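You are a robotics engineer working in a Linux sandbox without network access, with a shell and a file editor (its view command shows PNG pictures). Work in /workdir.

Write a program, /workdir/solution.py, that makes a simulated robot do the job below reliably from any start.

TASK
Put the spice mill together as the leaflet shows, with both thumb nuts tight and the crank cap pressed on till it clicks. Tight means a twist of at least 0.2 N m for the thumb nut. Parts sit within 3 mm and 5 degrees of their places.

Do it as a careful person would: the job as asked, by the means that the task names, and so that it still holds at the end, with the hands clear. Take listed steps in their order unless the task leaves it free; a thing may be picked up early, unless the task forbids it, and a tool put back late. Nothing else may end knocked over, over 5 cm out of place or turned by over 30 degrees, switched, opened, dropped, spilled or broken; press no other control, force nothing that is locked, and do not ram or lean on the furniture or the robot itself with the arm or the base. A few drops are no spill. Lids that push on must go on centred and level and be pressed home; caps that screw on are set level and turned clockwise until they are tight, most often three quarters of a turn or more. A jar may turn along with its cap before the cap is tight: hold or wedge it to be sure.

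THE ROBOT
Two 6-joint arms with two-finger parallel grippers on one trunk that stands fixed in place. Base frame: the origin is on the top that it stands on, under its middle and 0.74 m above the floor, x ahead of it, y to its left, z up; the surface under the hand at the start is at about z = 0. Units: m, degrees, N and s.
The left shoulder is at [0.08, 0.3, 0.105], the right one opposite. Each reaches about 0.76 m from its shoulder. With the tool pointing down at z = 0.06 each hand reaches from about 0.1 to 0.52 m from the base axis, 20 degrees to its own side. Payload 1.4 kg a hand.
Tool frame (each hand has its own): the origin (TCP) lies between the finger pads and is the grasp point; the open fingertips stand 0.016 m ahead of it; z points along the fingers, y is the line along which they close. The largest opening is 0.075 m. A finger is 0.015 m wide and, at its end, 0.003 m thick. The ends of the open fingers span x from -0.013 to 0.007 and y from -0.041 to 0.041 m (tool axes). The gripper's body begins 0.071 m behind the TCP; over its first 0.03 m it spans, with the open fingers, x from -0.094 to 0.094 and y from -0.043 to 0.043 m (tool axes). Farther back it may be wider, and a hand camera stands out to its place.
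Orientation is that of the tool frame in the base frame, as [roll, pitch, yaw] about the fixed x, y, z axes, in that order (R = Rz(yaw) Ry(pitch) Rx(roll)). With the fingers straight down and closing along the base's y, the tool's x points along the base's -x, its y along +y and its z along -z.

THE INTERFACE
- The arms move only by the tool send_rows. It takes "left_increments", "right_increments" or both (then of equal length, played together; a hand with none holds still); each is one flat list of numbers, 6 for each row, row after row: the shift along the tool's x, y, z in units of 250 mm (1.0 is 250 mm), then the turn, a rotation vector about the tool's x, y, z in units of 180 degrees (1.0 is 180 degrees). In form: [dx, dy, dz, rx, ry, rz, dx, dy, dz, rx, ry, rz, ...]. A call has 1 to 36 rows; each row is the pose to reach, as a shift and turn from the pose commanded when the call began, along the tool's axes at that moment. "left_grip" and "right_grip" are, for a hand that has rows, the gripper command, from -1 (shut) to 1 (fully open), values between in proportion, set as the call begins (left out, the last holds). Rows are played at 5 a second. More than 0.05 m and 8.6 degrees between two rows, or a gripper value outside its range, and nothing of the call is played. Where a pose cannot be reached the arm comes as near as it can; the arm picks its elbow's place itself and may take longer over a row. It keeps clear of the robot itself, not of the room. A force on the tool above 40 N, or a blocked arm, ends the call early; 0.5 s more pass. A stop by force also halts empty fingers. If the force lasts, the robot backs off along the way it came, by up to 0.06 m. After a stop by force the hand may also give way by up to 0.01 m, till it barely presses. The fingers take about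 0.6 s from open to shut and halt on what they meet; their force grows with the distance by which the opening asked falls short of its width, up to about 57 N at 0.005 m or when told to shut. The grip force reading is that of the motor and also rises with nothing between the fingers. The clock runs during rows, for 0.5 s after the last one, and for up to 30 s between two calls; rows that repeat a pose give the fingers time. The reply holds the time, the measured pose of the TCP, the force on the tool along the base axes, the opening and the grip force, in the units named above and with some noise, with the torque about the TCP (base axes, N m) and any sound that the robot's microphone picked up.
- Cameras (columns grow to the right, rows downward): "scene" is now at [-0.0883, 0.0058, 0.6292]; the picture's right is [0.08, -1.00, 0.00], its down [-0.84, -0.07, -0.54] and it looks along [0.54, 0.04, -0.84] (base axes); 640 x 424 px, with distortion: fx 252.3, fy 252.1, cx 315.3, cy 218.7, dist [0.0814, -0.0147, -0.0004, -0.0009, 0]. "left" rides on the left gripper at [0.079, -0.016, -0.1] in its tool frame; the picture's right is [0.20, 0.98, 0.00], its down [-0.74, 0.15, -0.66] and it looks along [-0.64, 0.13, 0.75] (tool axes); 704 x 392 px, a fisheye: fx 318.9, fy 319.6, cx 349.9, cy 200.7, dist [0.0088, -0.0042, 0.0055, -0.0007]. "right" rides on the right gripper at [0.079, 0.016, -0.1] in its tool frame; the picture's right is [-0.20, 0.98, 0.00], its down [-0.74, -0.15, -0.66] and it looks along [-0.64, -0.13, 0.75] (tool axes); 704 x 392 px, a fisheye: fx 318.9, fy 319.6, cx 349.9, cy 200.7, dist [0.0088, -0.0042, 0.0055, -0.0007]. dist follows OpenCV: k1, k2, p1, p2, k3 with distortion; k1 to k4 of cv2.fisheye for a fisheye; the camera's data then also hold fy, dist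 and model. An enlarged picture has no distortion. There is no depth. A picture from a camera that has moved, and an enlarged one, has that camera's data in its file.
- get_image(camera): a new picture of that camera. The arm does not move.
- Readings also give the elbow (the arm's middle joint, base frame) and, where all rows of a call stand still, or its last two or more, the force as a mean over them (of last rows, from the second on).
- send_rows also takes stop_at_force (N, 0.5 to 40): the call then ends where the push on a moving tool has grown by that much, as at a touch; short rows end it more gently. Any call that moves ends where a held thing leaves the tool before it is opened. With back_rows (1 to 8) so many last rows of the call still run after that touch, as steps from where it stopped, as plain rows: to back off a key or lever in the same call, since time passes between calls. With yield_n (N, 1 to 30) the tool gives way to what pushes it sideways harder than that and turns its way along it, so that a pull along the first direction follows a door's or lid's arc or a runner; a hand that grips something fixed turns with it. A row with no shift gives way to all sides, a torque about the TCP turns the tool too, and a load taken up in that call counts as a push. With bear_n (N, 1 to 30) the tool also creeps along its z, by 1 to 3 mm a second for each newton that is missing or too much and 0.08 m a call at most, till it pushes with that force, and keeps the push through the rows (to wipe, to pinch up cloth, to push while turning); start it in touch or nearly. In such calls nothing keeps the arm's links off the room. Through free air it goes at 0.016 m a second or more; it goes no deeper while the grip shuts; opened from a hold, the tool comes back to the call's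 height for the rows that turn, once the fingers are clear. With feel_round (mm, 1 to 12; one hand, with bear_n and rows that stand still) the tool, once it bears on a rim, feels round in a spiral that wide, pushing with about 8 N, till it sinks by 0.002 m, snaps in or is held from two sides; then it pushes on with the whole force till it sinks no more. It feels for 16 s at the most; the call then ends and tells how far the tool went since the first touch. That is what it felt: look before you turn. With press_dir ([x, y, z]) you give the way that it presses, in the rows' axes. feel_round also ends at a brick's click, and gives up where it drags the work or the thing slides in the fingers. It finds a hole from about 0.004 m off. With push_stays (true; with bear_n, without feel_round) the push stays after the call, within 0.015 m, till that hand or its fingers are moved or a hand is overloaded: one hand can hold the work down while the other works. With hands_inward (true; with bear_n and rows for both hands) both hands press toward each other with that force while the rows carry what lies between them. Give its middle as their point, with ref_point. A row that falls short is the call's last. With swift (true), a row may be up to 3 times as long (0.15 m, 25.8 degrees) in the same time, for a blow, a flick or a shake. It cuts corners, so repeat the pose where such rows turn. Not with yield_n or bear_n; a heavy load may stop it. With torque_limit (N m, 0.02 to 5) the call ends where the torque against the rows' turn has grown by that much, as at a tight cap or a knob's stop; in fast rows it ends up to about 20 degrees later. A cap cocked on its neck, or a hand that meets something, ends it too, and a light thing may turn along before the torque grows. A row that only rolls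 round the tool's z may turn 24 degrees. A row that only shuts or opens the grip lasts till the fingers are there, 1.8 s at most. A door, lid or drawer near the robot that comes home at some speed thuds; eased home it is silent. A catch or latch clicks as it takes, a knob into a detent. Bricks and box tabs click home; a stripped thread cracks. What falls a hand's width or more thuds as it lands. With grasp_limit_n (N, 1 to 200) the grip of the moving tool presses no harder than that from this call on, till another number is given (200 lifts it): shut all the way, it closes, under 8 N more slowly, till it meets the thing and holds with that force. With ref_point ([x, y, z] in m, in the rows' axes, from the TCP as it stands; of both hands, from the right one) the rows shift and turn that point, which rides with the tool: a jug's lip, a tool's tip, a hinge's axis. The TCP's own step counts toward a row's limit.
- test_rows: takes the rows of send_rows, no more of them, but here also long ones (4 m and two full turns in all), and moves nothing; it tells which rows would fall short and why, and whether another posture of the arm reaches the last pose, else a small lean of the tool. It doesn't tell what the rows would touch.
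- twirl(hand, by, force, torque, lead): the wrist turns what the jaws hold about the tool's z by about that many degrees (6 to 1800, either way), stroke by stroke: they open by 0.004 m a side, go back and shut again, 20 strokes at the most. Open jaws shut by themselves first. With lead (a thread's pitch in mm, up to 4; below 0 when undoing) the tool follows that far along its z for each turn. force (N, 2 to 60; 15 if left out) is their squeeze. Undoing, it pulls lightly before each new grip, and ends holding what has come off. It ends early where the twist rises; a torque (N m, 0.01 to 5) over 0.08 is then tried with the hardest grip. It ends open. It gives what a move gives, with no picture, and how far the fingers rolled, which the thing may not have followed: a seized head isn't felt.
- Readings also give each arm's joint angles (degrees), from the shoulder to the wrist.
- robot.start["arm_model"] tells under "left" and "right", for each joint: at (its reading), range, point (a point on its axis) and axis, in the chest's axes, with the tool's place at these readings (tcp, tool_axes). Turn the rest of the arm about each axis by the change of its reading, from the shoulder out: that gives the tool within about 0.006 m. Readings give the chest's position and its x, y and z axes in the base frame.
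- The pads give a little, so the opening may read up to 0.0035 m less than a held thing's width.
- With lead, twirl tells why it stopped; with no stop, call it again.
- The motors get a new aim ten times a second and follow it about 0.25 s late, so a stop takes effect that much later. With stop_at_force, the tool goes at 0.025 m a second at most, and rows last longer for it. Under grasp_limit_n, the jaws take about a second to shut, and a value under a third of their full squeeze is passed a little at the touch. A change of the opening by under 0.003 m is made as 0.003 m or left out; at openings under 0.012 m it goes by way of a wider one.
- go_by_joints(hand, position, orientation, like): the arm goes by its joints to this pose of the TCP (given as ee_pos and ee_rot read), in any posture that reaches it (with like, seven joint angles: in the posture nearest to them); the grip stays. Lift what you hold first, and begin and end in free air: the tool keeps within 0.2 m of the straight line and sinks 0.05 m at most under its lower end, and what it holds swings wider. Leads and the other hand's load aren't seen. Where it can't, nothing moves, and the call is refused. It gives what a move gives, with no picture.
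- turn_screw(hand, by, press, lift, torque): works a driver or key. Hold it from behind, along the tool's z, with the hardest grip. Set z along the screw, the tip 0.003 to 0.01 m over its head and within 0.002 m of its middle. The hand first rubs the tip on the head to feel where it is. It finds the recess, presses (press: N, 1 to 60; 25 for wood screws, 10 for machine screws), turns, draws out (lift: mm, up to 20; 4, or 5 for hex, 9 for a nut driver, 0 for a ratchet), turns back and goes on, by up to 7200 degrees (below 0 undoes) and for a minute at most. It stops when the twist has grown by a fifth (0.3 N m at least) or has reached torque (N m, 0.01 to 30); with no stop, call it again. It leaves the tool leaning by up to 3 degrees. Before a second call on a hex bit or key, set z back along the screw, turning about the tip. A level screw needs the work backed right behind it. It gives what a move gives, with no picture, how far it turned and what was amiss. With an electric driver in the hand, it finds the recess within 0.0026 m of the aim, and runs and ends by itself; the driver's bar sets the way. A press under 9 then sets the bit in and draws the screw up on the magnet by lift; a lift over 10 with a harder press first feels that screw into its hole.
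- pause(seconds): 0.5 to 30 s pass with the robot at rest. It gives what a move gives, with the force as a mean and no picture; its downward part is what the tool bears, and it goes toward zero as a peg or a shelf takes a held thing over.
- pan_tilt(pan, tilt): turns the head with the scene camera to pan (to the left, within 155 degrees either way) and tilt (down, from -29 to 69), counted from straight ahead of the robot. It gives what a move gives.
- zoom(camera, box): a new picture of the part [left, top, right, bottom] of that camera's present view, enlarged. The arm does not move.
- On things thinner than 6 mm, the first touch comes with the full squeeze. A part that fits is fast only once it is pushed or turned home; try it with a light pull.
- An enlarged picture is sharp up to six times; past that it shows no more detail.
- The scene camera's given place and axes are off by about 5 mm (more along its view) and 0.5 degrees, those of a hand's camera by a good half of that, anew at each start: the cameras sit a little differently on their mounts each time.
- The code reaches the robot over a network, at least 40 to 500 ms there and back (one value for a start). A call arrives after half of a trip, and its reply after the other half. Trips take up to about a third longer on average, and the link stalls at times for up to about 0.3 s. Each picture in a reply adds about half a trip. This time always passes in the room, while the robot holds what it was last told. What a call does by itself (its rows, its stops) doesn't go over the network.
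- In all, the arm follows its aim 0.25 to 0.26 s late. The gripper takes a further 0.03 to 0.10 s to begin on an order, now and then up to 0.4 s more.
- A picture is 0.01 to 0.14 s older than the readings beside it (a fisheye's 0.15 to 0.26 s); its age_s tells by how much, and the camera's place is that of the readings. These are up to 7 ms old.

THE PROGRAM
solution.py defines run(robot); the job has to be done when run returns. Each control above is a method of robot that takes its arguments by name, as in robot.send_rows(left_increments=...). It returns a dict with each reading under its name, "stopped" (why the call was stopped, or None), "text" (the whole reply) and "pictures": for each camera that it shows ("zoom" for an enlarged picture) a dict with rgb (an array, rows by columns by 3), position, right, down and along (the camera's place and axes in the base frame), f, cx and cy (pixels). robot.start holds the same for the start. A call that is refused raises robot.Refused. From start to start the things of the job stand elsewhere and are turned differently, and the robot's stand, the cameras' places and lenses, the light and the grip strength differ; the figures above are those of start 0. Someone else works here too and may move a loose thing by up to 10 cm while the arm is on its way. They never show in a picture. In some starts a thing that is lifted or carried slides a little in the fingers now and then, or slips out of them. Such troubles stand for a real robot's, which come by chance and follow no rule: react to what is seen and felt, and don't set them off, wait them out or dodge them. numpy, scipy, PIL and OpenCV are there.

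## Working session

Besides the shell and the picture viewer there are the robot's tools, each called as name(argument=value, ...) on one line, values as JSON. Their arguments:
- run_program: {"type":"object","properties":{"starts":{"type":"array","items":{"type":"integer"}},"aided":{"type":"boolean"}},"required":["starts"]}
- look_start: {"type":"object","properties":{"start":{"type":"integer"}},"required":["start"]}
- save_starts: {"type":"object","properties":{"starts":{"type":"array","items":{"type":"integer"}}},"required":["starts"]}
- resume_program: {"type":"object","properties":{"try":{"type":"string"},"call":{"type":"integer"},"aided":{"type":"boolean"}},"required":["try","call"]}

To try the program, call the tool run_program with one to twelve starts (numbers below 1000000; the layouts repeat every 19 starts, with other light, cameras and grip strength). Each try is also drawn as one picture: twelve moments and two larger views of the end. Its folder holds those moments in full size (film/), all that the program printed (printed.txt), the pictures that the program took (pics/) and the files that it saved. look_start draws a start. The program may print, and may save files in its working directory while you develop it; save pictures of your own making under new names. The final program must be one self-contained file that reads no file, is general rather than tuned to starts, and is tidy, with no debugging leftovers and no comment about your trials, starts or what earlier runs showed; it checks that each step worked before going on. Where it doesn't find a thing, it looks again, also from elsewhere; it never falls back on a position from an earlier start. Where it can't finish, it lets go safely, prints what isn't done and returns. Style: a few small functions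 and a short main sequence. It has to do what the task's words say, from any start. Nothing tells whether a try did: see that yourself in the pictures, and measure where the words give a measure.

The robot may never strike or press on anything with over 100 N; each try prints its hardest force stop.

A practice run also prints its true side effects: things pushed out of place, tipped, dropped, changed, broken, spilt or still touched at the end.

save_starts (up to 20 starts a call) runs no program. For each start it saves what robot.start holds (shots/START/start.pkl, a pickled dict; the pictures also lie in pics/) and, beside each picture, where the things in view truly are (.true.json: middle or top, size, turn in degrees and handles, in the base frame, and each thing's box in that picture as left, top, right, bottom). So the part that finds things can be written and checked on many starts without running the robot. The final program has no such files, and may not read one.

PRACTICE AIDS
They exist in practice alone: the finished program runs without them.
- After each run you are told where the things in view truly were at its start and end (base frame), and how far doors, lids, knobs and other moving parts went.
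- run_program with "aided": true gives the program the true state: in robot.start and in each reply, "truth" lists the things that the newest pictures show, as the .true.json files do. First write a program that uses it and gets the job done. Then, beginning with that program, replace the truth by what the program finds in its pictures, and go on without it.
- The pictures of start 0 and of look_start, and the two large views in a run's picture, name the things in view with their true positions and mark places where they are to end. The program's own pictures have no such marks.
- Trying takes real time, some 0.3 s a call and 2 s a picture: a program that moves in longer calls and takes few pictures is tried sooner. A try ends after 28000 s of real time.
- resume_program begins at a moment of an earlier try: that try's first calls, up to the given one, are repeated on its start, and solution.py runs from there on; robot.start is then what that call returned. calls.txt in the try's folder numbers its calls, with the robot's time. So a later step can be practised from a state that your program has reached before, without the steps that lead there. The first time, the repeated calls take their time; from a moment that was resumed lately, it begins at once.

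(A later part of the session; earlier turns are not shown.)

```bash
cd /workdir && cat src/f_view.py src/fa_survey.py src/g_arm.py
```

```text
# ---------------------------------------------------------------- seeing

def camera_pose(picture):
    T = pose(picture["position"])
    T[:3, :3] = Rotation.from_matrix(np.array([picture["right"], picture["down"], picture["along"]]).T).as_matrix()
    return T


class View:
    """A picture with its camera; finds the edges of shapes in it."""

    def __init__(self, picture, T, blinds=()):
        self.data, self.rgb, self.blinds, self.maps = picture, picture["rgb"], list(blinds), {}
        self.T, self.eye, self.f = T, T[:3, 3], picture["f"]
        self.size = np.array(self.rgb.shape[1::-1])
        tone = np.log(cv2.GaussianBlur(self.rgb.astype(np.float32), (0, 0), 1.0) + 20)
        tone += 0.7 * (tone - tone.mean(2, keepdims=True))
        self.slopes = [cv2.Sobel(tone, -1, dx, 1 - dx, scale=1 / 8) for dx in (1, 0)]
        self.faint = max(0.012, 3 * np.median(norm(self.slopes[0][::4, ::4], axis=2)))

    def pixels(self, points):
        c, k = apply(inv(self.T), points), self.data.get("dist")
        flat = c[..., :2] / np.maximum(c[..., 2:], 1e-4)
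        r = norm(flat, axis=-1, keepdims=True) + 1e-9
        if self.data.get("model") == "fisheye":
            flat *= np.arctan(r) / r * np.polyval([*k[3::-1], 1], np.arctan(r) ** 2)
        elif k is not None:
            flat *= np.polyval([k[4], k[1], k[0], 1], np.minimum(r, 2) ** 2)
        return flat * [self.f, self.data.get("fy", self.f)] + [self.data["cx"], self.data["cy"]]

    def inside(self, uv, border=3):
        return ((uv > border) & (uv < self.size - border)).all(-1)

    def box_round(self, point, radius, border=0):
        """A square of the picture that holds a ball, for an enlarged picture."""
        half = np.clip(self.f * radius / norm(point - self.eye), self.size[0] / 12, self.size[1] / 2 - 1)
        u, v = np.clip(self.pixels(point), half + np.array([border, 0]), self.size - half - (border, 0))
        return [int(x) for x in (u - half, v - half, u + half, v + half)]

    def edges(self, shape, T, others=(), most=500):
        """The shape's edge points that show in the picture, their pixels and their normals there."""
        points, along = shape.outline(T, self.eye, [*self.blinds, *others])
        uv = self.pixels(apply(T, points))
        normal = unit(self.pixels(apply(T, points + along * 1e-4)) - uv)[:, ::-1] * (1, -1)
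        keep = np.flatnonzero(self.inside(uv))
        keep = keep[np.linspace(0, len(keep), min(most, len(keep)), endpoint=False).astype(int)]
        return points[keep], uv[keep], normal[keep]

    def contrast(self, uv, normal):
        """How steeply the colour changes across edges with these normals at these pixels."""
        gx, gy = (cv2.remap(g, uv.astype(np.float32), None, cv2.INTER_LINEAR) for g in self.slopes)
        nx, ny = normal[:, 0, None, None], normal[:, 1, None, None]
        return np.maximum(norm(gx * nx + gy * ny, axis=2) - 0.7 * norm(gy * nx - gx * ny, axis=2), 0)

    def match(self, uv, normal, blur):
        """For each edge point, the offset to the likeliest picture edge near it and the trust in that."""
        offsets = np.arange(-int(3 * blur + 2), int(3 * blur + 3))
        line = uv[:, None] + offsets[:, None] * normal[:, None]
        g = sum(self.contrast(line + s * normal[:, None, ::-1] * (1, -1), normal) for s in (-1.5, 0, 1.5)) / 3
        before, g, after = g[:, :-2], g[:, 1:-1], g[:, 2:]
        place = offsets[1:-1] + np.clip(0.5 * (before - after) / (before + after - 2 * g - 1e-9), -0.5, 0.5)
        trust = ((g > before) & (g >= after)) * g ** 2 / (g ** 2 + self.faint ** 2) * np.exp(-0.5 * (place / blur) ** 2)
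        rows, best = np.arange(len(uv)), (trust * np.sqrt(g)).argmax(1)
        return place[rows, best], trust[rows, best]

    def windows(self, step, n):
        """Coarse maps of the edges in eight directions, as windows of n cells to each side."""
        if step not in self.maps:
            across = [norm(self.slopes[0] * math.cos(a) + self.slopes[1] * math.sin(a), axis=2) for a in np.arange(8) * np.pi / 8]
            clean = [cv2.dilate(np.maximum(across[k] - 0.7 * across[k - 4], 0), np.ones((step | 1, step | 1))) for k in range(8)]
            self.maps[step] = np.array([cv2.GaussianBlur((g / (g + 2 * self.faint))[::step, ::step], (0, 0), 0.8) for g in clean])
        padded = np.pad(self.maps[step], ((0, 0), (n, n + 1), (n, n + 1)))
        return np.lib.stride_tricks.sliding_window_view(padded, (2 * n + 1, 2 * n + 1), (1, 2))

    def search(self, shape, poses, reach, others=(), flat=False):
        """Slides each pose by up to reach (mm) across the picture to where it fits best; gives them best first."""
        scale = self.f * MM / norm(apply(poses[0], shape.middle) - self.eye)
        step = max(1, int(np.ceil(reach * scale / 24)), int(0.6 * scale))
        n, found = int(reach * scale / step) + 1, []
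        windows = self.windows(step, n)
        for T in poses:
            points, uv, normal = self.edges(shape, T, others, most=200)
            bins = np.round(np.arctan2(normal[:, 1], normal[:, 0]) * 8 / np.pi).astype(int) % 8
            u, v = np.round(uv / step).astype(int).T
            scores = windows[bins, v, u].sum(0) / max(len(uv), 20)
            middle = apply(T, points.mean(0) if len(points) else shape.middle)
            goal = self.pixels(middle) + (np.array(np.unravel_index(scores.argmax(), scores.shape))[::-1] - n) * step
            ways = np.eye(3)[:2] if flat else np.linalg.svd([middle - self.eye])[2][1:]
            for _ in range(2):
                here = self.pixels(middle)
                move = np.linalg.lstsq((self.pixels(middle + MM * ways) - here).T / MM, goal - here, rcond=None)[0] @ ways
                middle, T = middle + move, pose(move) @ T
            found.append((scores.max(), T))
        return [T for _, T in sorted(found, key=lambda pair: -pair[0])]

    def fit(self, shape, T, prior, doubt, frame, others=(), slack=2.0):
        """The pose near T that lays the shape's edges on the picture's, and the share of them that agree.

        doubt tells how far the prior pose may be off along (mm) and about (degrees) the axes of the frame."""
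        stiffness = 1 / (np.array(doubt) * UNITS + 1e-7)
        scale = MM * self.f / norm(apply(T, shape.middle) - self.eye)
        last = max(1.5, shape.rough * scale)
        for blur in np.r_[np.geomspace(max(2.0, slack * scale), last, 6), last, last]:
            points, uv, normal = self.edges(shape, T, others)
            if len(points) < 12:
                return T, 0.0
            offset, trust = self.match(uv, normal, blur)
            local = apply(inv(frame) @ T, points)
            rates = np.array([((self.pixels(apply(frame @ twist(d * 1e-5), local)) - uv) * normal).sum(1) for d in np.eye(6)]).T / 1e-5
            step, drift = np.zeros(6), untwist(inv(frame) @ T @ inv(prior) @ frame)
            for _ in range(4):
                weight = np.sqrt(trust / (1 + (2 * (offset - rates @ step) / blur) ** 2) * min(1, 60 / len(uv))) / (0.5 * blur)
                step = np.linalg.lstsq(np.vstack([rates * weight[:, None], np.diag(stiffness)]),
                                       np.r_[offset * weight, -drift * stiffness], rcond=None)[0]
            T = frame @ twist(step) @ inv(frame) @ T
        return T, trust.mean()

    def locate(self, shape, prior, doubt, frame=None, others=(), guesses=12, fits=3):
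        """Like fit, but from the best of several guesses within the doubt."""
        frame = level(prior) if frame is None else frame
        spread = np.array(doubt) * UNITS
        poses = [frame @ twist(d * spread) @ inv(frame) @ prior for d in SCATTER[:guesses]]
        reach = 2 * max(doubt[:3]) + 2
        starts = self.search(shape, poses, reach, others, flat=doubt[2] == 0)[:fits] + [prior]
        slack = min(3.0, 0.06 * shape.radius / MM + 0.3)
        results = [self.fit(shape, T, prior, doubt, frame, others, slack) for T in starts]
        return max(results, key=lambda result: result[1])


UNITS = np.repeat([MM, np.pi / 180], 3)
SCATTER = np.vstack([np.zeros(6), np.random.default_rng(0).uniform(-1.2, 1.2, (99, 6))])


# ---------------------------------------------------------------- telling things from the table

CELL = 2 * MM
TABLE = np.stack([*np.mgrid[0:360, -310:310] * CELL, np.zeros((360, 620))], -1)


def cover(shape, T, eye, margin=0):
    """The cells of the table that a shape hides from the eye, and a margin of cells round them."""
    mask = np.zeros(TABLE.shape[:2], np.uint8)
    for corners in shape.pieces:
        rays = apply(T, corners) - eye
        cells = (eye - TABLE[0, 0] + rays * eye[2] / np.maximum(-rays[:, 2:], 0.02))[:, 1::-1] / CELL
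        cv2.fillConvexPoly(mask, cv2.convexHull(cells.round().astype(np.int32)), 1)
    return cv2.dilate(mask, np.ones((2 * margin + 1,) * 2)) > 0


def open_table(view, known):
    """The cells of the table that show in the view beside the known shapes."""
    cells = view.inside(view.pixels(TABLE)) & (unit(TABLE - view.eye) @ view.T[:3, 2] > 0.5)
    for shape, T in (*known, *view.blinds):
        cells &= ~cover(shape, T, view.eye, 3)
    return cells


def tints(view, cells):
    """Which of these cells look warm (wood, brass) and which dark (steel) against the bare table."""
    tone = np.log(cv2.remap(view.rgb, view.pixels(TABLE).astype(np.float32), None, cv2.INTER_LINEAR) + 8.0)
    tone -= np.median(tone[cells], axis=0)
    light = np.where(cells, tone.mean(2), 0).astype(np.float32)
    light -= cv2.morphologyEx(light, cv2.MORPH_CLOSE, np.ones((41, 41)))
    return cells & (tone[..., 0] - tone[..., 2] > 0.4), cells & (light < -0.5)


def largest_patch(mask):
    count, labels, stats, _ = cv2.connectedComponentsWithStats(cv2.morphologyEx(mask.astype(np.uint8), cv2.MORPH_OPEN, np.ones((3, 3))))
    return labels == 1 + stats[1:, 4].argmax() if count > 1 and stats[1:, 4].max() >= 16 else None


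def best_stand(view, shape, poses, reach, others=(), doubt=(5, 5, 0, 0, 0, 5)):
    """The pose on the table, within reach (mm) of one of these, in which a shape fits best, and how well it does."""
    starts = view.search(shape, poses, reach, others, flat=True)[:5]
    return max((view.fit(shape, T, T, doubt, level(T, shape.middle), others) for T in starts), key=lambda found: found[1])


def rests(thing, fallen):
    """The attitudes in which a thing stays on the table."""
    return [np.eye(4)] * (thing.shape is not SPINDLE) + [fall.turned(0) for fall in thing.falls if fallen]


def stances(thing):
    """For each way in which the thing may rest, its poses on the table with the middle over the origin."""
    for R in rests(thing, thing.lost_at is not None):
        turns = np.arange(0, 360 / (thing.turns if abs(R[2, 2]) > 0.99 else 1), 7.5 if thing.shape.radius > 0.035 else 15)
        yield [pose(z=turn) @ thing.shape.grounded(R) for turn in turns]


def recognise(view, things, patch, known, cells, warm, dark):
    """Which of the things makes a patch on the table, and its pose."""
    spot, found = TABLE[patch].mean(0), [(0, None, None)]
    for thing, poses in [(thing, poses) for thing in things for poses in stances(thing)]:
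        shape, doubt = thing.shape, (5, 5, 0, 0, 0, 5) if thing.lost_at is None else (5, 5, 1.5, 1, 1, 5)
        middle = spot + (view.eye - spot) * apply(poses[0], shape.middle)[2] / view.eye[2]
        poses = [pose(middle * (1, 1, 0)) @ T for T in poses]
        if not 0.3 < cover(shape, poses[0], view.eye).sum() / patch.sum() < 7:
            continue
        T, share = best_stand(view, shape, poses, 0.6 * shape.radius / MM + 10, known, doubt)
        covered = cover(shape, T, view.eye)
        shown, filled = (covered & cells).sum(), (covered & (warm if thing.warm else warm | dark)).sum()
        explained = (covered & patch).sum() / patch.sum()
        if DEBUG > 1 or DEBUG and thing.lost_at is not None: print(f'     {thing.name} {-T[2, :3]} share {share:.2f} shown {shown / covered.sum():.2f} filled {filled / max(shown, 1):.2f} of patch {explained:.2f}')
        if share > 0.55 and shown > min(400, (1.1 - share) * covered.sum()) and filled > 0.45 * shown and explained > 0.35:
            found.append((share ** 3 * explained ** 0.5, thing, T))
    return max(found, key=lambda option: option[0])[1:]


# ---------------------------------------------------------------- an arm

class Arm:
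    """An arm with its fingers and camera. Poses and joint angles are the true ones, as far as they are known."""

    def __init__(self, robot, name):
        self.robot, self.name, self.side = robot, name, 1 if name == "left" else -1
        self.usual_offset, self.offset, self.slack, self.motors = np.zeros((4, 6))
        self.part, self.hold, self.width, self.asked = None, None, 0, 75
        self.resting, self.sounds, self.mishaps = False, "", []
        self.lag = np.array([[-0.4, -1.65, -1.15, -1.3, -1.0, -0.95], [0.4, 1.3, 0.9, 1.2, 1.0, 1.0]])
        self.read(robot.start)
        self.sent, self.sure = self.reading, False
        self.mount = self.given_mount = inv(self.reading) @ camera_pose(robot.start["pictures"][name])
        self.lens = View(robot.start["pictures"][name], self.mount)

    def read(self, reply):
        if DEBUG: self.reply = reply
        self.sounds += reply.get("heard") or ""
        self.reading = pose(reply[self.name + "_ee_pos"], *reply[self.name + "_ee_rot"])
        self.opening = reply[self.name + "_grip_width"] / MM
        self.force, self.torque = np.array(reply[self.name + "_wrist_force"]), np.array(reply[self.name + "_wrist_torque"])
        motors = np.delete(reply[self.name + "_joint angles"], 2)
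        self.slack, self.motors = np.clip(self.slack - (motors - self.motors), -BACKLASH, BACKLASH), motors
        self.stopped = reply.get("stopped") or next((key for key in reply if "out of reach" in key), None)
        if self.stopped:
            self.sent, self.sure = self.reading, False

    @property
    def q(self):
        return inverse(self.side, self.reading) + self.offset + self.slack

    @property
    def T(self):
        return forward(self.side, self.q)

    @property
    def aim(self):
        return inverse(self.side, self.sent) + self.offset

    def jump(self, q):
        """Goes by the robot's own joint move, after which the commanded pose is known for sure."""
        T = forward(self.side, q - self.offset)
        reply = self.robot.go_by_joints(hand=self.name, position=T[:3, 3].tolist(), like=np.insert(q, 2, 0).tolist(),
                                        orientation=Rotation.from_matrix(T[:3, :3]).as_euler("xyz", degrees=True).tolist())
        self.sent, self.sure = T, True
        self.read(reply)

    def play(self, aims, opening=None, **options):
        """Leads the joints through these aims, in rows as long as allowed."""
        last, rows, pace = self.aim - self.offset, [], 2.8 if options.get("swift") else 1
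        for aim in np.clip(np.array(aims) - self.offset, LOW + 0.5, HIGH - 0.5):
            fifths = [forward(self.side, q) for q in np.linspace(last, aim, 6)]
            rates = np.array([apart(a, b, (0, 0, 0)) for a, b in zip(fifths, fifths[1:])]) * 5
            count = int(max(norm(rates[:, :3], axis=1).max() / 40, norm(rates[:, 3:], axis=1).max() / 8, abs(aim - last).max() / 9) / pace) + 1
            rows += [forward(self.side, q) for q in np.linspace(last, aim, count + 1)[1:]]
            last = aim
        if opening is not None:
            self.asked = min(opening, 75)
            options[self.name + "_grip"] = float(self.asked / 37.5 - 1)
        for k in range(0, len(rows), 36):
            steps = [untwist(inv(self.sent) @ T) / np.repeat([0.25, np.pi], 3) for T in rows[k:k + 36]]
            reply = self.robot.send_rows(**{self.name + "_increments": np.ravel(steps).tolist()}, **options)
            self.sent = rows[k:k + 36][-1]
            if DEBUG: before = self.motors
            self.read(reply)
            if DEBUG: laglog(self, before, aims)
            if self.stopped:
                raise Trouble(f"the {self.name} arm was stopped ({self.stopped})")

    def lead(self, change):
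        """How far ahead of the joints to aim so that they make this change against their friction."""
        way = np.clip(change / 0.15, -1, 1)
        return self.lag.mean(0) + way * ((self.lag[1] - self.lag[0]) / 2 + BACKLASH) - (1 - abs(way)) * self.slack

    def travel(self, waypoints, **options):
        """Moves through joint waypoints, pausing at each so that no corner is cut, and comes to rest."""
        points = [self.q, *waypoints]
        aims = [b + self.lead(b - a) for a, b in zip(points, points[1:]) if abs(b - a).max() > 0.1 for _ in range(2)]
        self.play(aims + 2 * (aims[-1:] or [self.aim]), **options)

    def adapt(self, before, way):
        """Learns by how much the joints that have just moved stay behind their aims."""
        for j in np.flatnonzero((self.motors - before) * way > 0.15):
            row = int(way[j] > 0)
            self.lag[row, j] += 0.4 * (self.aim[j] - self.offset[j] - self.motors[j] - self.lag[row, j])

    def follow(self, poses, **options):
        """Moves the tool through these poses, one a row."""
        path, before = np.array([inverse(self.side, T) for T in (self.T, *poses)]), self.motors
        leads = self.lead(np.diff(path, axis=0))
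        self.play([path[0] + 0.7 * leads[0], *(path[1:] + leads), *[path[-1] + leads[-1]] * 2], **options)
        if norm(self.T[:3, 3] - poses[-1][:3, 3]) < min(5 * MM, 0.4 * norm((poses[-1] - forward(self.side, path[0]))[:3, 3])):
            self.adapt(before, np.sign(path[-1] - path[-2]) * (abs(path[-1] - path[-2]) > 0.15))

    def glide(self, T, step=8, **options):
        """Moves the tool along a straight line, by about step mm a row."""
        change = untwist(inv(self.T) @ T)
        count = int(max(norm(change[:3]) / MM, 2 * np.degrees(norm(change[3:]))) / step) + 1
        self.follow([self.T @ twist(change * (k + 1) / count) for k in range(count)], **options)

    def best_nudge(self, T, point, within):
        """The change of as few joints as will do to bring the tool to a pose."""
        error, rates = apart(self.T, T, point) / within, jacobian(self.side, self.q, point) / np.array(within)[:, None]
        changes = [np.linalg.solve(used.T @ used + 0.1 * np.eye(6), used.T @ error) for used in rates * SUBSETS[:, None]]
        return min(changes, key=lambda d: ((error - rates @ d) ** 2).sum() + ((rates * (d != 0) * JITTER) ** 2).sum())

    def settle(self, T, point=(0, 0, 0), within=(1, 1, 1, 1, 1, 1), tries=6):
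        """Nudges the joints until a point of the tool is at its place within so many mm and degrees."""
        extra = np.zeros(6)
        for _ in range(tries):
            if (abs(apart(self.T, T, point)) < within).all():
                break
            change, before = self.best_nudge(T, point, within), self.motors
            if DEBUG > 1: print('   settle', apart(self.T, T, point), 'want', change, end=' ')
            way = np.sign(change)
            aim = self.q + change + self.lead(way) + way * extra
            self.play([(self.aim + aim) / 2, aim, aim])
            extra = np.where((self.motors - before) * way > 0.15, 0, extra + 0.15 * abs(way))
            self.adapt(before, way)
            if DEBUG > 1: print('got', self.motors - before)

    def dip(self, depth, point):
        """Lowers a point of the tool (mm) by the shoulder alone, which keeps it to a known line."""
        way = np.sign(depth) * np.eye(6)[1]
        goal = self.q[1] - depth / jacobian(self.side, self.q, point)[2, 1]
        for extra in (0, 0.3, 0.6, 0.9):
            change = (goal - self.q[1]) * abs(way)
            if change @ way < 0.15:
                break
            aim = self.q + change + self.lead(way) + extra * way
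            self.play([(self.aim + aim) / 2, aim, aim])

    def press(self, force, point, shake=0.0):
        """Pushes a point of the tool with a force (N), shaking the joints loose by so many degrees if asked."""
        torques = np.degrees(jacobian(self.side, self.q, point)[:3].T * MM) @ force
        aim = self.q + self.lag.mean(0) + torques / STIFFNESS
        swing = np.sign(shake) * (self.lag[1] - self.lag[0]) / 2 + shake * np.array([0.3, 0, 0, 1, 1, 2])
        shakes = [aim + swing * np.cos(phase + np.array([0, 0, 0, 1.6, 0, 0.8])) * (1, 0, 0, 1, 1, 1) for phase in np.arange(16) * np.pi / 4]
        self.play([(self.aim + aim) / 2, aim, *(shakes if shake else [aim] * 2), aim])

    def relax(self):
        """Takes the strain off the joints."""
        self.play([self.q + self.lead(np.zeros(6))] * 2)

    def grip(self, opening, **options):
        self.play([self.aim] * 2, opening=opening, **options)

    def holds(self):
        return self.part is not None and abs(self.opening - self.width + 1.5) < min(5, 0.45 * self.width)

    def cloud(self):
        points = hand_cloud(self.side, int(np.ceil(self.opening / 5)) * 5)
        return np.vstack([points, apply(self.hold, self.part.shape.cloud)]) if self.part else points

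    def look(self, at=None, radius=0.0):
        """A picture from the hand; enlarged round a place, if one is given."""
        if at is None:
            picture = self.robot.get_image(camera=self.name)["pictures"][self.name]
        else:
            square = self.lens.box_round(apply(inv(self.T), at), radius, border=90)
            picture = self.robot.zoom(camera=self.name, box=square)["pictures"]["zoom"]
        self.reading = camera_pose(picture) @ inv(self.given_mount)
        return View(picture, self.T @ self.mount, [(fingers(round(self.opening)), self.T), (palm(self.side, round(self.opening)), self.T)])

    def wake(self):
        """Lifts the hand out of the scene camera's way and checks its own camera."""
        self.play([[self.q[0], 0, 88, 75, 90, 0]], opening=75)
        self.travel([REST])
        self.jump(REST)
        self.align_camera()
        self.resting = True

    def align_camera(self):
        """Finds the camera's true place on the hand from where it sees the fingertips."""
        view, tips = self.look(self.T[:3, 3], 0.052), fingers(round(self.opening, 1))
        view.blinds = []
        T, share = view.locate(tips, self.T, (3, 3, 3, 0.1, 0.1, 0.4), self.T)
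        if DEBUG: print('mount', self.name, untwist(inv(self.T) @ T) / UNITS, round(share, 2))
        self.mount = inv(T) @ self.T @ self.mount
        self.lens.T, self.lens.eye = self.mount, self.mount[:3, 3]

    def learn(self, seen, known):
        """Corrects the joint angles from a thing that was seen at one pose and is known to be at another."""
        self.offset = self.offset + inverse(self.side, known @ inv(seen) @ self.T) - self.q


JITTER = np.array([0.1, 0.2, 0.25, 0.18, 0.1, 0.1])
BACKLASH = np.array([0.17, 0, 0, 0, 0.15, 0.12])
SUBSETS = np.array(list(itertools.product((0, 1), repeat=6)))[1:]
STIFFNESS = np.radians([80, 80, 80, 10, 10, 10])
REST = np.array([5, -25, 75, 60, 90, 0.0])
```

```bash
cd /workdir && cat src/h_plan.py src/i_bench.py
```

```text
# ---------------------------------------------------------------- choosing how to take a part

TILTS = (0, 8, 16, 24, 32, 40, 48)


class Space:
    """What an arm must keep clear of while the other one rests. The robot guards its own body by its readings."""

    def __init__(self, arm, pieces):
        body = [(np.eye(4), c) for c in (MAST, *ROBOT.pieces)] + [(pose(p), LIMB) for p in limbs(-arm.side, REST)]
        body += [(forward(-arm.side, REST), HAND), (pose((0, 0.3, 0)), SHOULDER), (pose((0, -0.3, 0)), SHOULDER)]
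        self.arm, self.room, self.body, self.upper_arm = arm, Room(body + pieces), Room(body), Room([(np.eye(4), UPPER_ARM)])

    def gaps(self, q, cloud):
        side, reading = self.arm.side, q - self.arm.usual_offset
        return np.r_[self.room.arm_gaps(side, q, cloud), self.body.arm_gaps(side, reading, cloud) - 4,
                     self.upper_arm.gaps(inv(arm_frames(side, q)[0]) @ forward(side, reading), cloud)]

    def clearance(self, q, cloud):
        return float(self.gaps(q, cloud).min())


def moved(T, x=0.0, y=0.0, z=0.0):
    """The pose shifted along the base axes (mm)."""
    return pose(np.array([x, y, z]) * MM) @ T


def joint_room(arm, T):
    """How far (degrees) the joints are from their limits at a tool pose."""
    q = inverse(arm.side, T) - arm.offset
    return min((q - LOW).min(), (HIGH - q).min(), (155 - q[2]) / 2, (q[2] - 32) / 2)


def ease(arm, room, poses, opening):
    """How well the tool poses suit the arm: above 0 they can be done, and 10 is ample. Postures of a mishap count less."""
    joints = min(joint_room(arm, T) for T in poses) - 2
    if joints < -5:
        return 1.5 * joints
    postures = [inverse(arm.side, T) for T in poses]
    gap = min(room.clearance(q, hand_cloud(arm.side, opening)) for q in postures)
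    return min(10, 1.5 * joints, gap - 3) - sum(5 * np.exp(-(norm(postures[0] - q) / 30) ** 2) for q in arm.mishaps)


def taking_ease(arm, room, shape, T, tool, width):
    """The ease of taking a shape at T by eye, or of putting it there, with this tool pose on it."""
    at, over = T @ tool, standoff(shape, T, tool, 15)
    score = ease(arm, room, [at, moved(at, z=25), over], min(75, width + 20))
    if score > -12:
        score -= np.clip(4 - room.room.gap(np.eye(4), np.linspace(apply(over, arm.lens.eye), at[:3, 3], 20)), 0, 8)
    return score


def fitting_ease(arm, room, T, tool, width, entry):
    """The ease of bringing a held part to T from its entry."""
    return ease(arm, room, [moved(T @ tool, *shift) for shift in ((0, 0, 0), entry, np.add(entry, (0, 0, 8)))], min(75, width + 10))


def ease_table(arm, room, grip, part, T, entry=None):
    """The ease of taking an upright part at T, or of fitting it there from the entry, for each tilt and heading."""
    table = np.full((len(TILTS), len(ALL_ROUND)), -99.0)
    for (i, tilt), heading in itertools.product(enumerate(TILTS), grip.headings if entry is None else ALL_ROUND):
        tool = grip.tool(heading, tilt)
        score = taking_ease(arm, room, part.shape, T, tool, grip.width) if entry is None else fitting_ease(arm, room, T, tool, grip.width, entry)
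        table[i, heading // 15] = score - 0.12 * tilt - 0.01 * abs(inverse(arm.side, T @ tool)[5])
    return table


def both(a, b):
    """The ease of doing two things: mainly that of the harder one."""
    return min(a, b) + 0.1 * min(abs(a - b), 10)


@dataclasses.dataclass
class Plan:
    """How a part is taken, and the pose to which it is brought."""
    ease: float
    arm: Arm = None
    width: float = 0
    tool: np.ndarray = None
    T: np.ndarray = None
    start: np.ndarray = None      # of a fallen part's poses that come to the same, the one that is meant

    def __lt__(self, other):
        return self.ease < other.ease


def pair_up(part, arm, grip, taking, leaving, T):
    """The best plan for bringing a part to T, or to a turned pose in which it is the same."""
    score, tilt, heading, turn = max((both(taking[i, heading // 15], leaving[i, (heading + turn) // 15 % 24]), tilt, heading, turn)
                                     for i, tilt in enumerate(TILTS) for heading in grip.headings for turn in range(0, 360, 360 // part.turns))
    return Plan(score, arm, grip.width, grip.tool(heading, tilt), T @ pose(z=turn))


def vantages(arm, room, point):
    """Tool poses, well clear of everything, from which the hand's camera has the point in view."""
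    poses = []
    for yaw, tilt, distance in itertools.product(ALL_ROUND[::2], (0, 20, 40), (0.21, 0.29)):
        R = hand_down((0, 0, 0), yaw, tilt)
        T = pose(point - apply(R, arm.lens.eye + distance * unit(np.array([-0.42, 0.1 * arm.side, 0.9])))) @ R
        if joint_room(arm, T) > 6 and room.clearance(inverse(arm.side, T), hand_cloud(arm.side, 75)) > 40:
            poses.append(T)
    return poses


def raised(arm, q):
    """The posture q, and others above it that the arm can take."""
    bent = [q - (0, shoulder, elbow, 0, 0, 0) for shoulder, elbow in ((8, 0), (16, 0), (28, 0), (0, 20), (15, 20), (20, 45))]
    upright = [inverse(arm.side, moved(forward(arm.side, q), z=z)) for z in (60, 120)]

    def sound(p):
        wrist = pose(z=arm.side * p[0])[:2, :2] @ ((forward(arm.side, p) @ inv(WRIST_TO_TOOL))[:2, 3] - (0.06, 0.3 * arm.side))
        return wrist[0] > 0.07 and (p - arm.offset > LOW + 3).all() and (p - arm.offset < HIGH - 3).all()
    return [q] + [p for p in bent + upright if sound(p)]


def route(arm, room, goal):
    """Joint waypoints to the goal that keep clear of the room; the hand rises as far as that takes."""
    cloud, start = arm.cloud(), arm.q
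    ends = [(np.minimum(0.7 * gaps, gaps), q) for q in (start, goal) for gaps in [room.gaps(q, cloud)]]

    @functools.cache
    def margin(a, b):
        path = np.linspace(a, b, int(abs(np.subtract(b, a)).max() / 2.5) + 2)
        needs = np.min([gaps + 2.5 * abs(path - q).max(1, keepdims=True) for gaps, q in ends], axis=0).clip(None, 25)
        return min((room.gaps(q, cloud) - need).min() for q, need in zip(path, needs))
    ways = [np.array([start, up, over, goal]) for up in raised(arm, start) for over in raised(arm, goal)]
    ways.sort(key=lambda way: abs(np.diff(way, axis=0)).max(1).sum() + abs(way[1] - start).max() + abs(way[2] - goal).max())
    best = (-np.inf, None)
    for way in ways:
        legs = list(map(tuple, way))
        least = min(margin(*legs[:2]), margin(*legs[2:]))
        least = min(least, margin(*legs[1:3])) if least > best[0] else least
        if least > best[0]:
            best = least, way[1:]
        if least >= 0:
            break
    if DEBUG and best[0] < 0: print('route margin', best[0])
    return best[1]


# ---------------------------------------------------------------- the bench: what stands where

class Bench:
    def __init__(self, robot):
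        self.robot, self.arms = robot, [Arm(robot, "left"), Arm(robot, "right")]
        self.parts = new_parts()
        self.drawer, self.ring, self.spindle, self.hopper, *self.nuts, self.crank, self.cap = self.parts
        self.mill, self.block, self.leaflet = Thing("mill", MILL), Thing("block", BLOCK, 4), Thing("leaflet", LEAFLET)
        self.overview, self.scene_fix = None, np.eye(4)

    def things(self, *but):
        held = [arm.part for arm in self.arms]
        return [t for t in (self.mill, self.block, self.leaflet, *self.parts) if t.T is not None and t not in (*but, *held)]

    def room(self, arm, *but):
        return Space(arm, [(np.eye(4), TOP), (self.mill.T, WALL)] + [piece for thing in self.things(*but) for piece in solid(thing)])

    def blinds(self, thing, view, *but):
        """The shapes that may hide the thing in a view."""
        line = np.linspace(view.eye, apply(thing.T, thing.shape.middle), 30)
        shapes = [(t.shape, t.T) for t in self.things(thing, self.leaflet, *but)]
        shapes += [(arm.part.shape, arm.T @ arm.hold) for arm in self.arms if arm.part not in (None, thing)]
        return [(shape, T) for shape, T in shapes if norm(line - apply(T, shape.middle), axis=1).min() < shape.radius + thing.shape.radius + 0.01]

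    def lose(self, thing):
        """Forgets a thing's pose, but for its place as a lead for the search."""
        thing.lost_at, thing.T = apply(thing.T, thing.shape.middle) * (1, 1, 0), None

    def go(self, arm, T, **options):
        """Moves an arm round the things to a tool pose."""
        self.rest(*[other for other in self.arms if other is not arm or not arm.sure])
        arm.offset, arm.resting = arm.usual_offset, False
        arm.travel(route(arm, self.room(arm), inverse(arm.side, T)), **options)

    def rest(self, *arms):
        for arm in arms:
            if not arm.resting:
                arm.offset = arm.usual_offset
                arm.travel(route(arm, self.room(arm), REST))
            if not arm.sure:
                arm.jump(REST)
            arm.resting = True

    def scene(self, at=None, radius=0.0):
        """A picture from the scene camera; enlarged round a place, if one is given."""
        if at is None:
            picture = self.robot.get_image(camera="scene")["pictures"]["scene"]
            self.overview = View(picture, self.scene_fix @ camera_pose(picture))
            return self.overview
        picture = self.robot.zoom(camera="scene", box=self.overview.box_round(at, radius))["pictures"]["zoom"]
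        return View(picture, self.scene_fix @ camera_pose(picture))

    def find_mill(self):
        poses = [pose((0.32, y, 0), z=turn) for y in (-0.2, 0, 0.2) for turn in range(-66, 67, 6)]
        for pan in (25, -25, 0)[::-1]:
            self.robot.pan_tilt(pan=pan, tilt=58)
            T, share = best_stand(self.scene(), MILL, poses, 120)
            if DEBUG: print('mill', share, T[:2, 3], heading(T))
            if share > 0.55:
                self.mill.T = self.scene(apply(T, MILL.middle), 0.14).locate(MILL, T, (5, 5, 0, 0, 0, 2))[0]
                return
        raise Trouble("the mill is not to be seen")

    def scan(self, look):
        """Finds the missing things among the patches that stand out in a camera's view; gives the places of the others."""
        wide, unknown = None, []
        passed = (abs(apply(inv(self.mill.T), TABLE)[..., :2] + (0.045, 0)) > (0.405, 0.57)).any(-1)
        self.look_in_block(look)
        for _ in range(16):
            missing = {t.shape: t for t in (self.block, *self.parts[::-1]) if t.T is None}
            if not missing:
                break
            wide = wide or look()
            known = [(t.shape, t.T) for t in self.things()] + [(ROBOT, np.eye(4))]
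            cells = open_table(wide, known)
            warm, dark = tints(wide, cells) if cells.any() else (cells, cells)
            patch = largest_patch((warm | dark) & ~passed)
            if patch is None:
                break
            close = look(TABLE[patch].mean(0), 0.04 + 1.5 * CELL * patch.sum() ** 0.5)
            thing, T = recognise(close, missing.values(), patch, known, cells, warm, dark)
            if DEBUG: print('  patch', TABLE[patch].mean(0)[:2], patch.sum(), thing and thing.name, snap(close, [(thing.shape, T, known)] if thing else [], 'patch'))
            if thing is None:
                passed |= patch
                unknown.append(TABLE[patch].mean(0))
                continue
            thing.T = T
            if thing is self.block:
                self.look_in_block(look)
        return unknown

    def look_in_block(self, look):
        """Looks for the spindle, if that is missing, where it stands at first."""
        if self.spindle.T is None and self.block.T is not None:
            self.spindle.T = T = moved(self.block.T, z=8)
            view = look(apply(T, SPINDLE.middle), 0.07)
            share = view.locate(SPINDLE, T, (1.5, 1.5, 1, 1, 1, 1), others=self.blinds(self.spindle, view))[1]
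            if DEBUG: print('  spindle', share)
            self.spindle.T = T if share > 0.5 else None

    def find_leaflet(self):
        poses = [self.mill.T @ pose((0.17, y, 0), z=turn) for y in (-0.3, -0.1, 0.1, 0.3) for turn in range(-21, 22, 3)]
        T, share = best_stand(self.scene(), LEAFLET, poses, 130, [(MILL, self.mill.T)], (10, 10, 3, 0.5, 0.5, 3))
        if DEBUG: print('leaflet', share, T[:2, 3], heading(T))
        self.leaflet.T = T if share > 0.42 else None

    def on_mill(self, thing):
        return (thing in self.parts and thing.T is not None and thing.shape.heights(thing.T).min() > thing.seat[2, 3] / 2 - MM
                and abs(apply(inv(self.mill.T) @ thing.T, thing.shape.middle)[:2]).max() < 0.1)

    def survey(self):
        """Looks over the table with the scene camera, and finds anew all that is no longer where it was."""
        self.rest(*self.arms)
        view = self.scene()
        for thing in self.things(self.mill, self.leaflet, self.spindle):
            if thing.fitted or self.on_mill(thing):
                continue
            others = self.blinds(thing, view)
            shown = len(view.edges(thing.shape, thing.T, others)[0]) / (1 + len(view.edges(thing.shape, thing.T)[0]))
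            share = view.fit(thing.shape, thing.T, thing.T, (4, 4, 0, 0, 0, 2), level(thing.T), others, slack=5)[1]
            if DEBUG: print(f'  check {thing.name} shown {shown:.2f} share {share:.2f}')
            if shown > 0.5 and share < 0.55:
                self.lose(thing)
        if self.block.T is None and self.spindle in self.things() and lean(self.spindle.T) < 20 and not self.on_mill(self.spindle):
            self.spindle.T = None
        if self.spindle.T is None:
            self.block.T = None
        return self.scan(self.scene)

    def hidden(self, points, eye):
        """How many of the points the things hide from the eye."""
        return np.any([t.shape.hides(apply(inv(t.T), points), apply(inv(t.T), eye)) for t in self.things()], axis=0).sum()

    def peer(self, point):
        """Brings the hand that has the best view of a place on the table over it; gives the arm, if there is one."""
        options = [(self.hidden(point + lathe((45, 10), (15, 10), sides=12), apply(T, arm.lens.eye)) + 30 * norm(T[:3, 3] - point), arm, T)
                   for arm in self.arms for T in vantages(arm, self.room(arm), point)]
        _, arm, T = min(options, key=lambda option: option[0], default=(0, None, None))
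        if arm:
            self.go(arm, T, opening=75)
        return arm

    def update(self):
        """Brings all poses up to date. The hands look from close by at parts that may have fallen, and for hidden ones."""
        unknown, lost = self.survey(), [part for part in self.parts if part.lost_at is not None]
        for part in lost:
            if part.T is not None:
                self.lose(part)
        leads = [part.lost_at for part in lost] + unknown[:3]
        usual = [(0.13, 0), (0.12, 0.16), (0.12, -0.16), (-0.16, 0), (0, 0.3), (0, -0.3), (-0.1, 0.42), (-0.1, -0.42)]
        for point in (*leads, *[apply(self.mill.T, (x, y, 0)) for x, y in usual]):
            arm = any(part.T is None for part in self.parts) and self.peer(point)
            if arm:
                self.scan(arm.look)
        for thing in self.things():
            thing.lost_at = None

    def sight(self, arm, doubt=(2, 2, 2, 0.6, 0.6, 0.6)):
        """Finds where the hand truly is from its view of the mill, with the hopper on it once that is fast."""
        rough, before, arm.offset = doubt[0] > 5, arm.offset, arm.usual_offset
        shape, but = (TOWER, (self.hopper, self.spindle)) if self.nuts[1].fitted else (MILL, ())
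        view = arm.look() if rough else arm.look(apply(self.mill.T, (0, 0, 0.075)), 0.11)
        T, share = view.locate(shape, self.mill.T, doubt, arm.T, self.blinds(self.mill, view, *but), *((100, 6) if rough else ()))
        if DEBUG: print(f'  sight {share:.2f}', apart(arm.T, self.mill.T @ inv(T) @ arm.T, (0, 0, 0)), snap(view, [(shape, T, self.blinds(self.mill, view, *but))], 'sight'))
        if share > 0.55:
            arm.learn(T, self.mill.T)
        else:
            arm.offset = before
        return share > 0.55

    def sample_views(self, arm):
        """Looks at the mill from postures far apart; gives their joint readings and the mill's pose in the tool frame."""
        poses, samples, tried = vantages(arm, self.room(arm), apply(self.mill.T, (0, 0, 0.06))), [], []
        while poses and len(samples) < 4 and len(tried) < 8:
            others = tried or [np.array([0, 0, 200, 0, 90, 0])]
            poses.sort(key=lambda T: min(norm((inverse(arm.side, T) - q) * (1, 2, 2, 1, 1, 0.5)) for q in others))
            self.go(arm, poses.pop(), opening=75)
            tried.append(arm.q)
            if self.sight(arm, (14, 14, 8, 4, 4, 4)):
                arm.usual_offset = arm.offset
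                if self.sight(arm):
                    samples.append((arm.q - arm.offset, inv(arm.T) @ self.mill.T))
        if len(samples) < 2:
            raise Trouble(f"the {arm.name} hand does not see the mill")
        return samples

    def calibrate(self):
        """Finds the errors of the joint readings, and by how much the scene camera misplaces things."""
        def misfit(x):
            mill = moved(self.mill.T, *x[12:14]) @ pose(z=x[14])
            errors = [apart(mill, forward(arm.side, q + offset) @ seen, (0, 0, 0.06)) / (1, 1, 1, 0.4, 0.4, 0.4)
                      for arm, offset, views in zip(self.arms, (x[:6], x[6:12]), samples) for q, seen in views]
            return np.r_[np.ravel(errors), x / np.r_[(1, 0.6, 0.6, 3, 3, 3) * 2, 12, 12, 1]]
        samples = [self.sample_views(arm) for arm in self.arms]
        x = least_squares(misfit, np.zeros(15), loss="soft_l1", f_scale=2).x
        if DEBUG: print('calib', x, 'rms', np.sqrt((misfit(x)[:-15] ** 2).mean()))
        self.arms[0].usual_offset, self.arms[1].usual_offset = x[:6], x[6:12]
        self.scene_fix = moved(self.mill.T, *x[12:14]) @ pose(z=x[14]) @ inv(self.mill.T)
        for thing in self.things():
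            thing.T = self.scene_fix @ thing.T

    def spot(self, arm, part, doubt):
        """Finds a part anew from the hand, near where it is thought to be."""
        view = arm.look(apply(part.T, part.shape.middle), part.shape.radius + 2 * doubt[0] * MM)
        T, share = view.locate(part.shape, part.T, doubt, others=self.blinds(part, view))
        if DEBUG: print(f'  spot {part.name} {share:.2f}', apart(part.T, T, (0, 0, 0)), snap(view, [(part.shape, T, self.blinds(part, view))], 'spot'))
        if share > 0.5:
            part.T = T
        return share > 0.5
```

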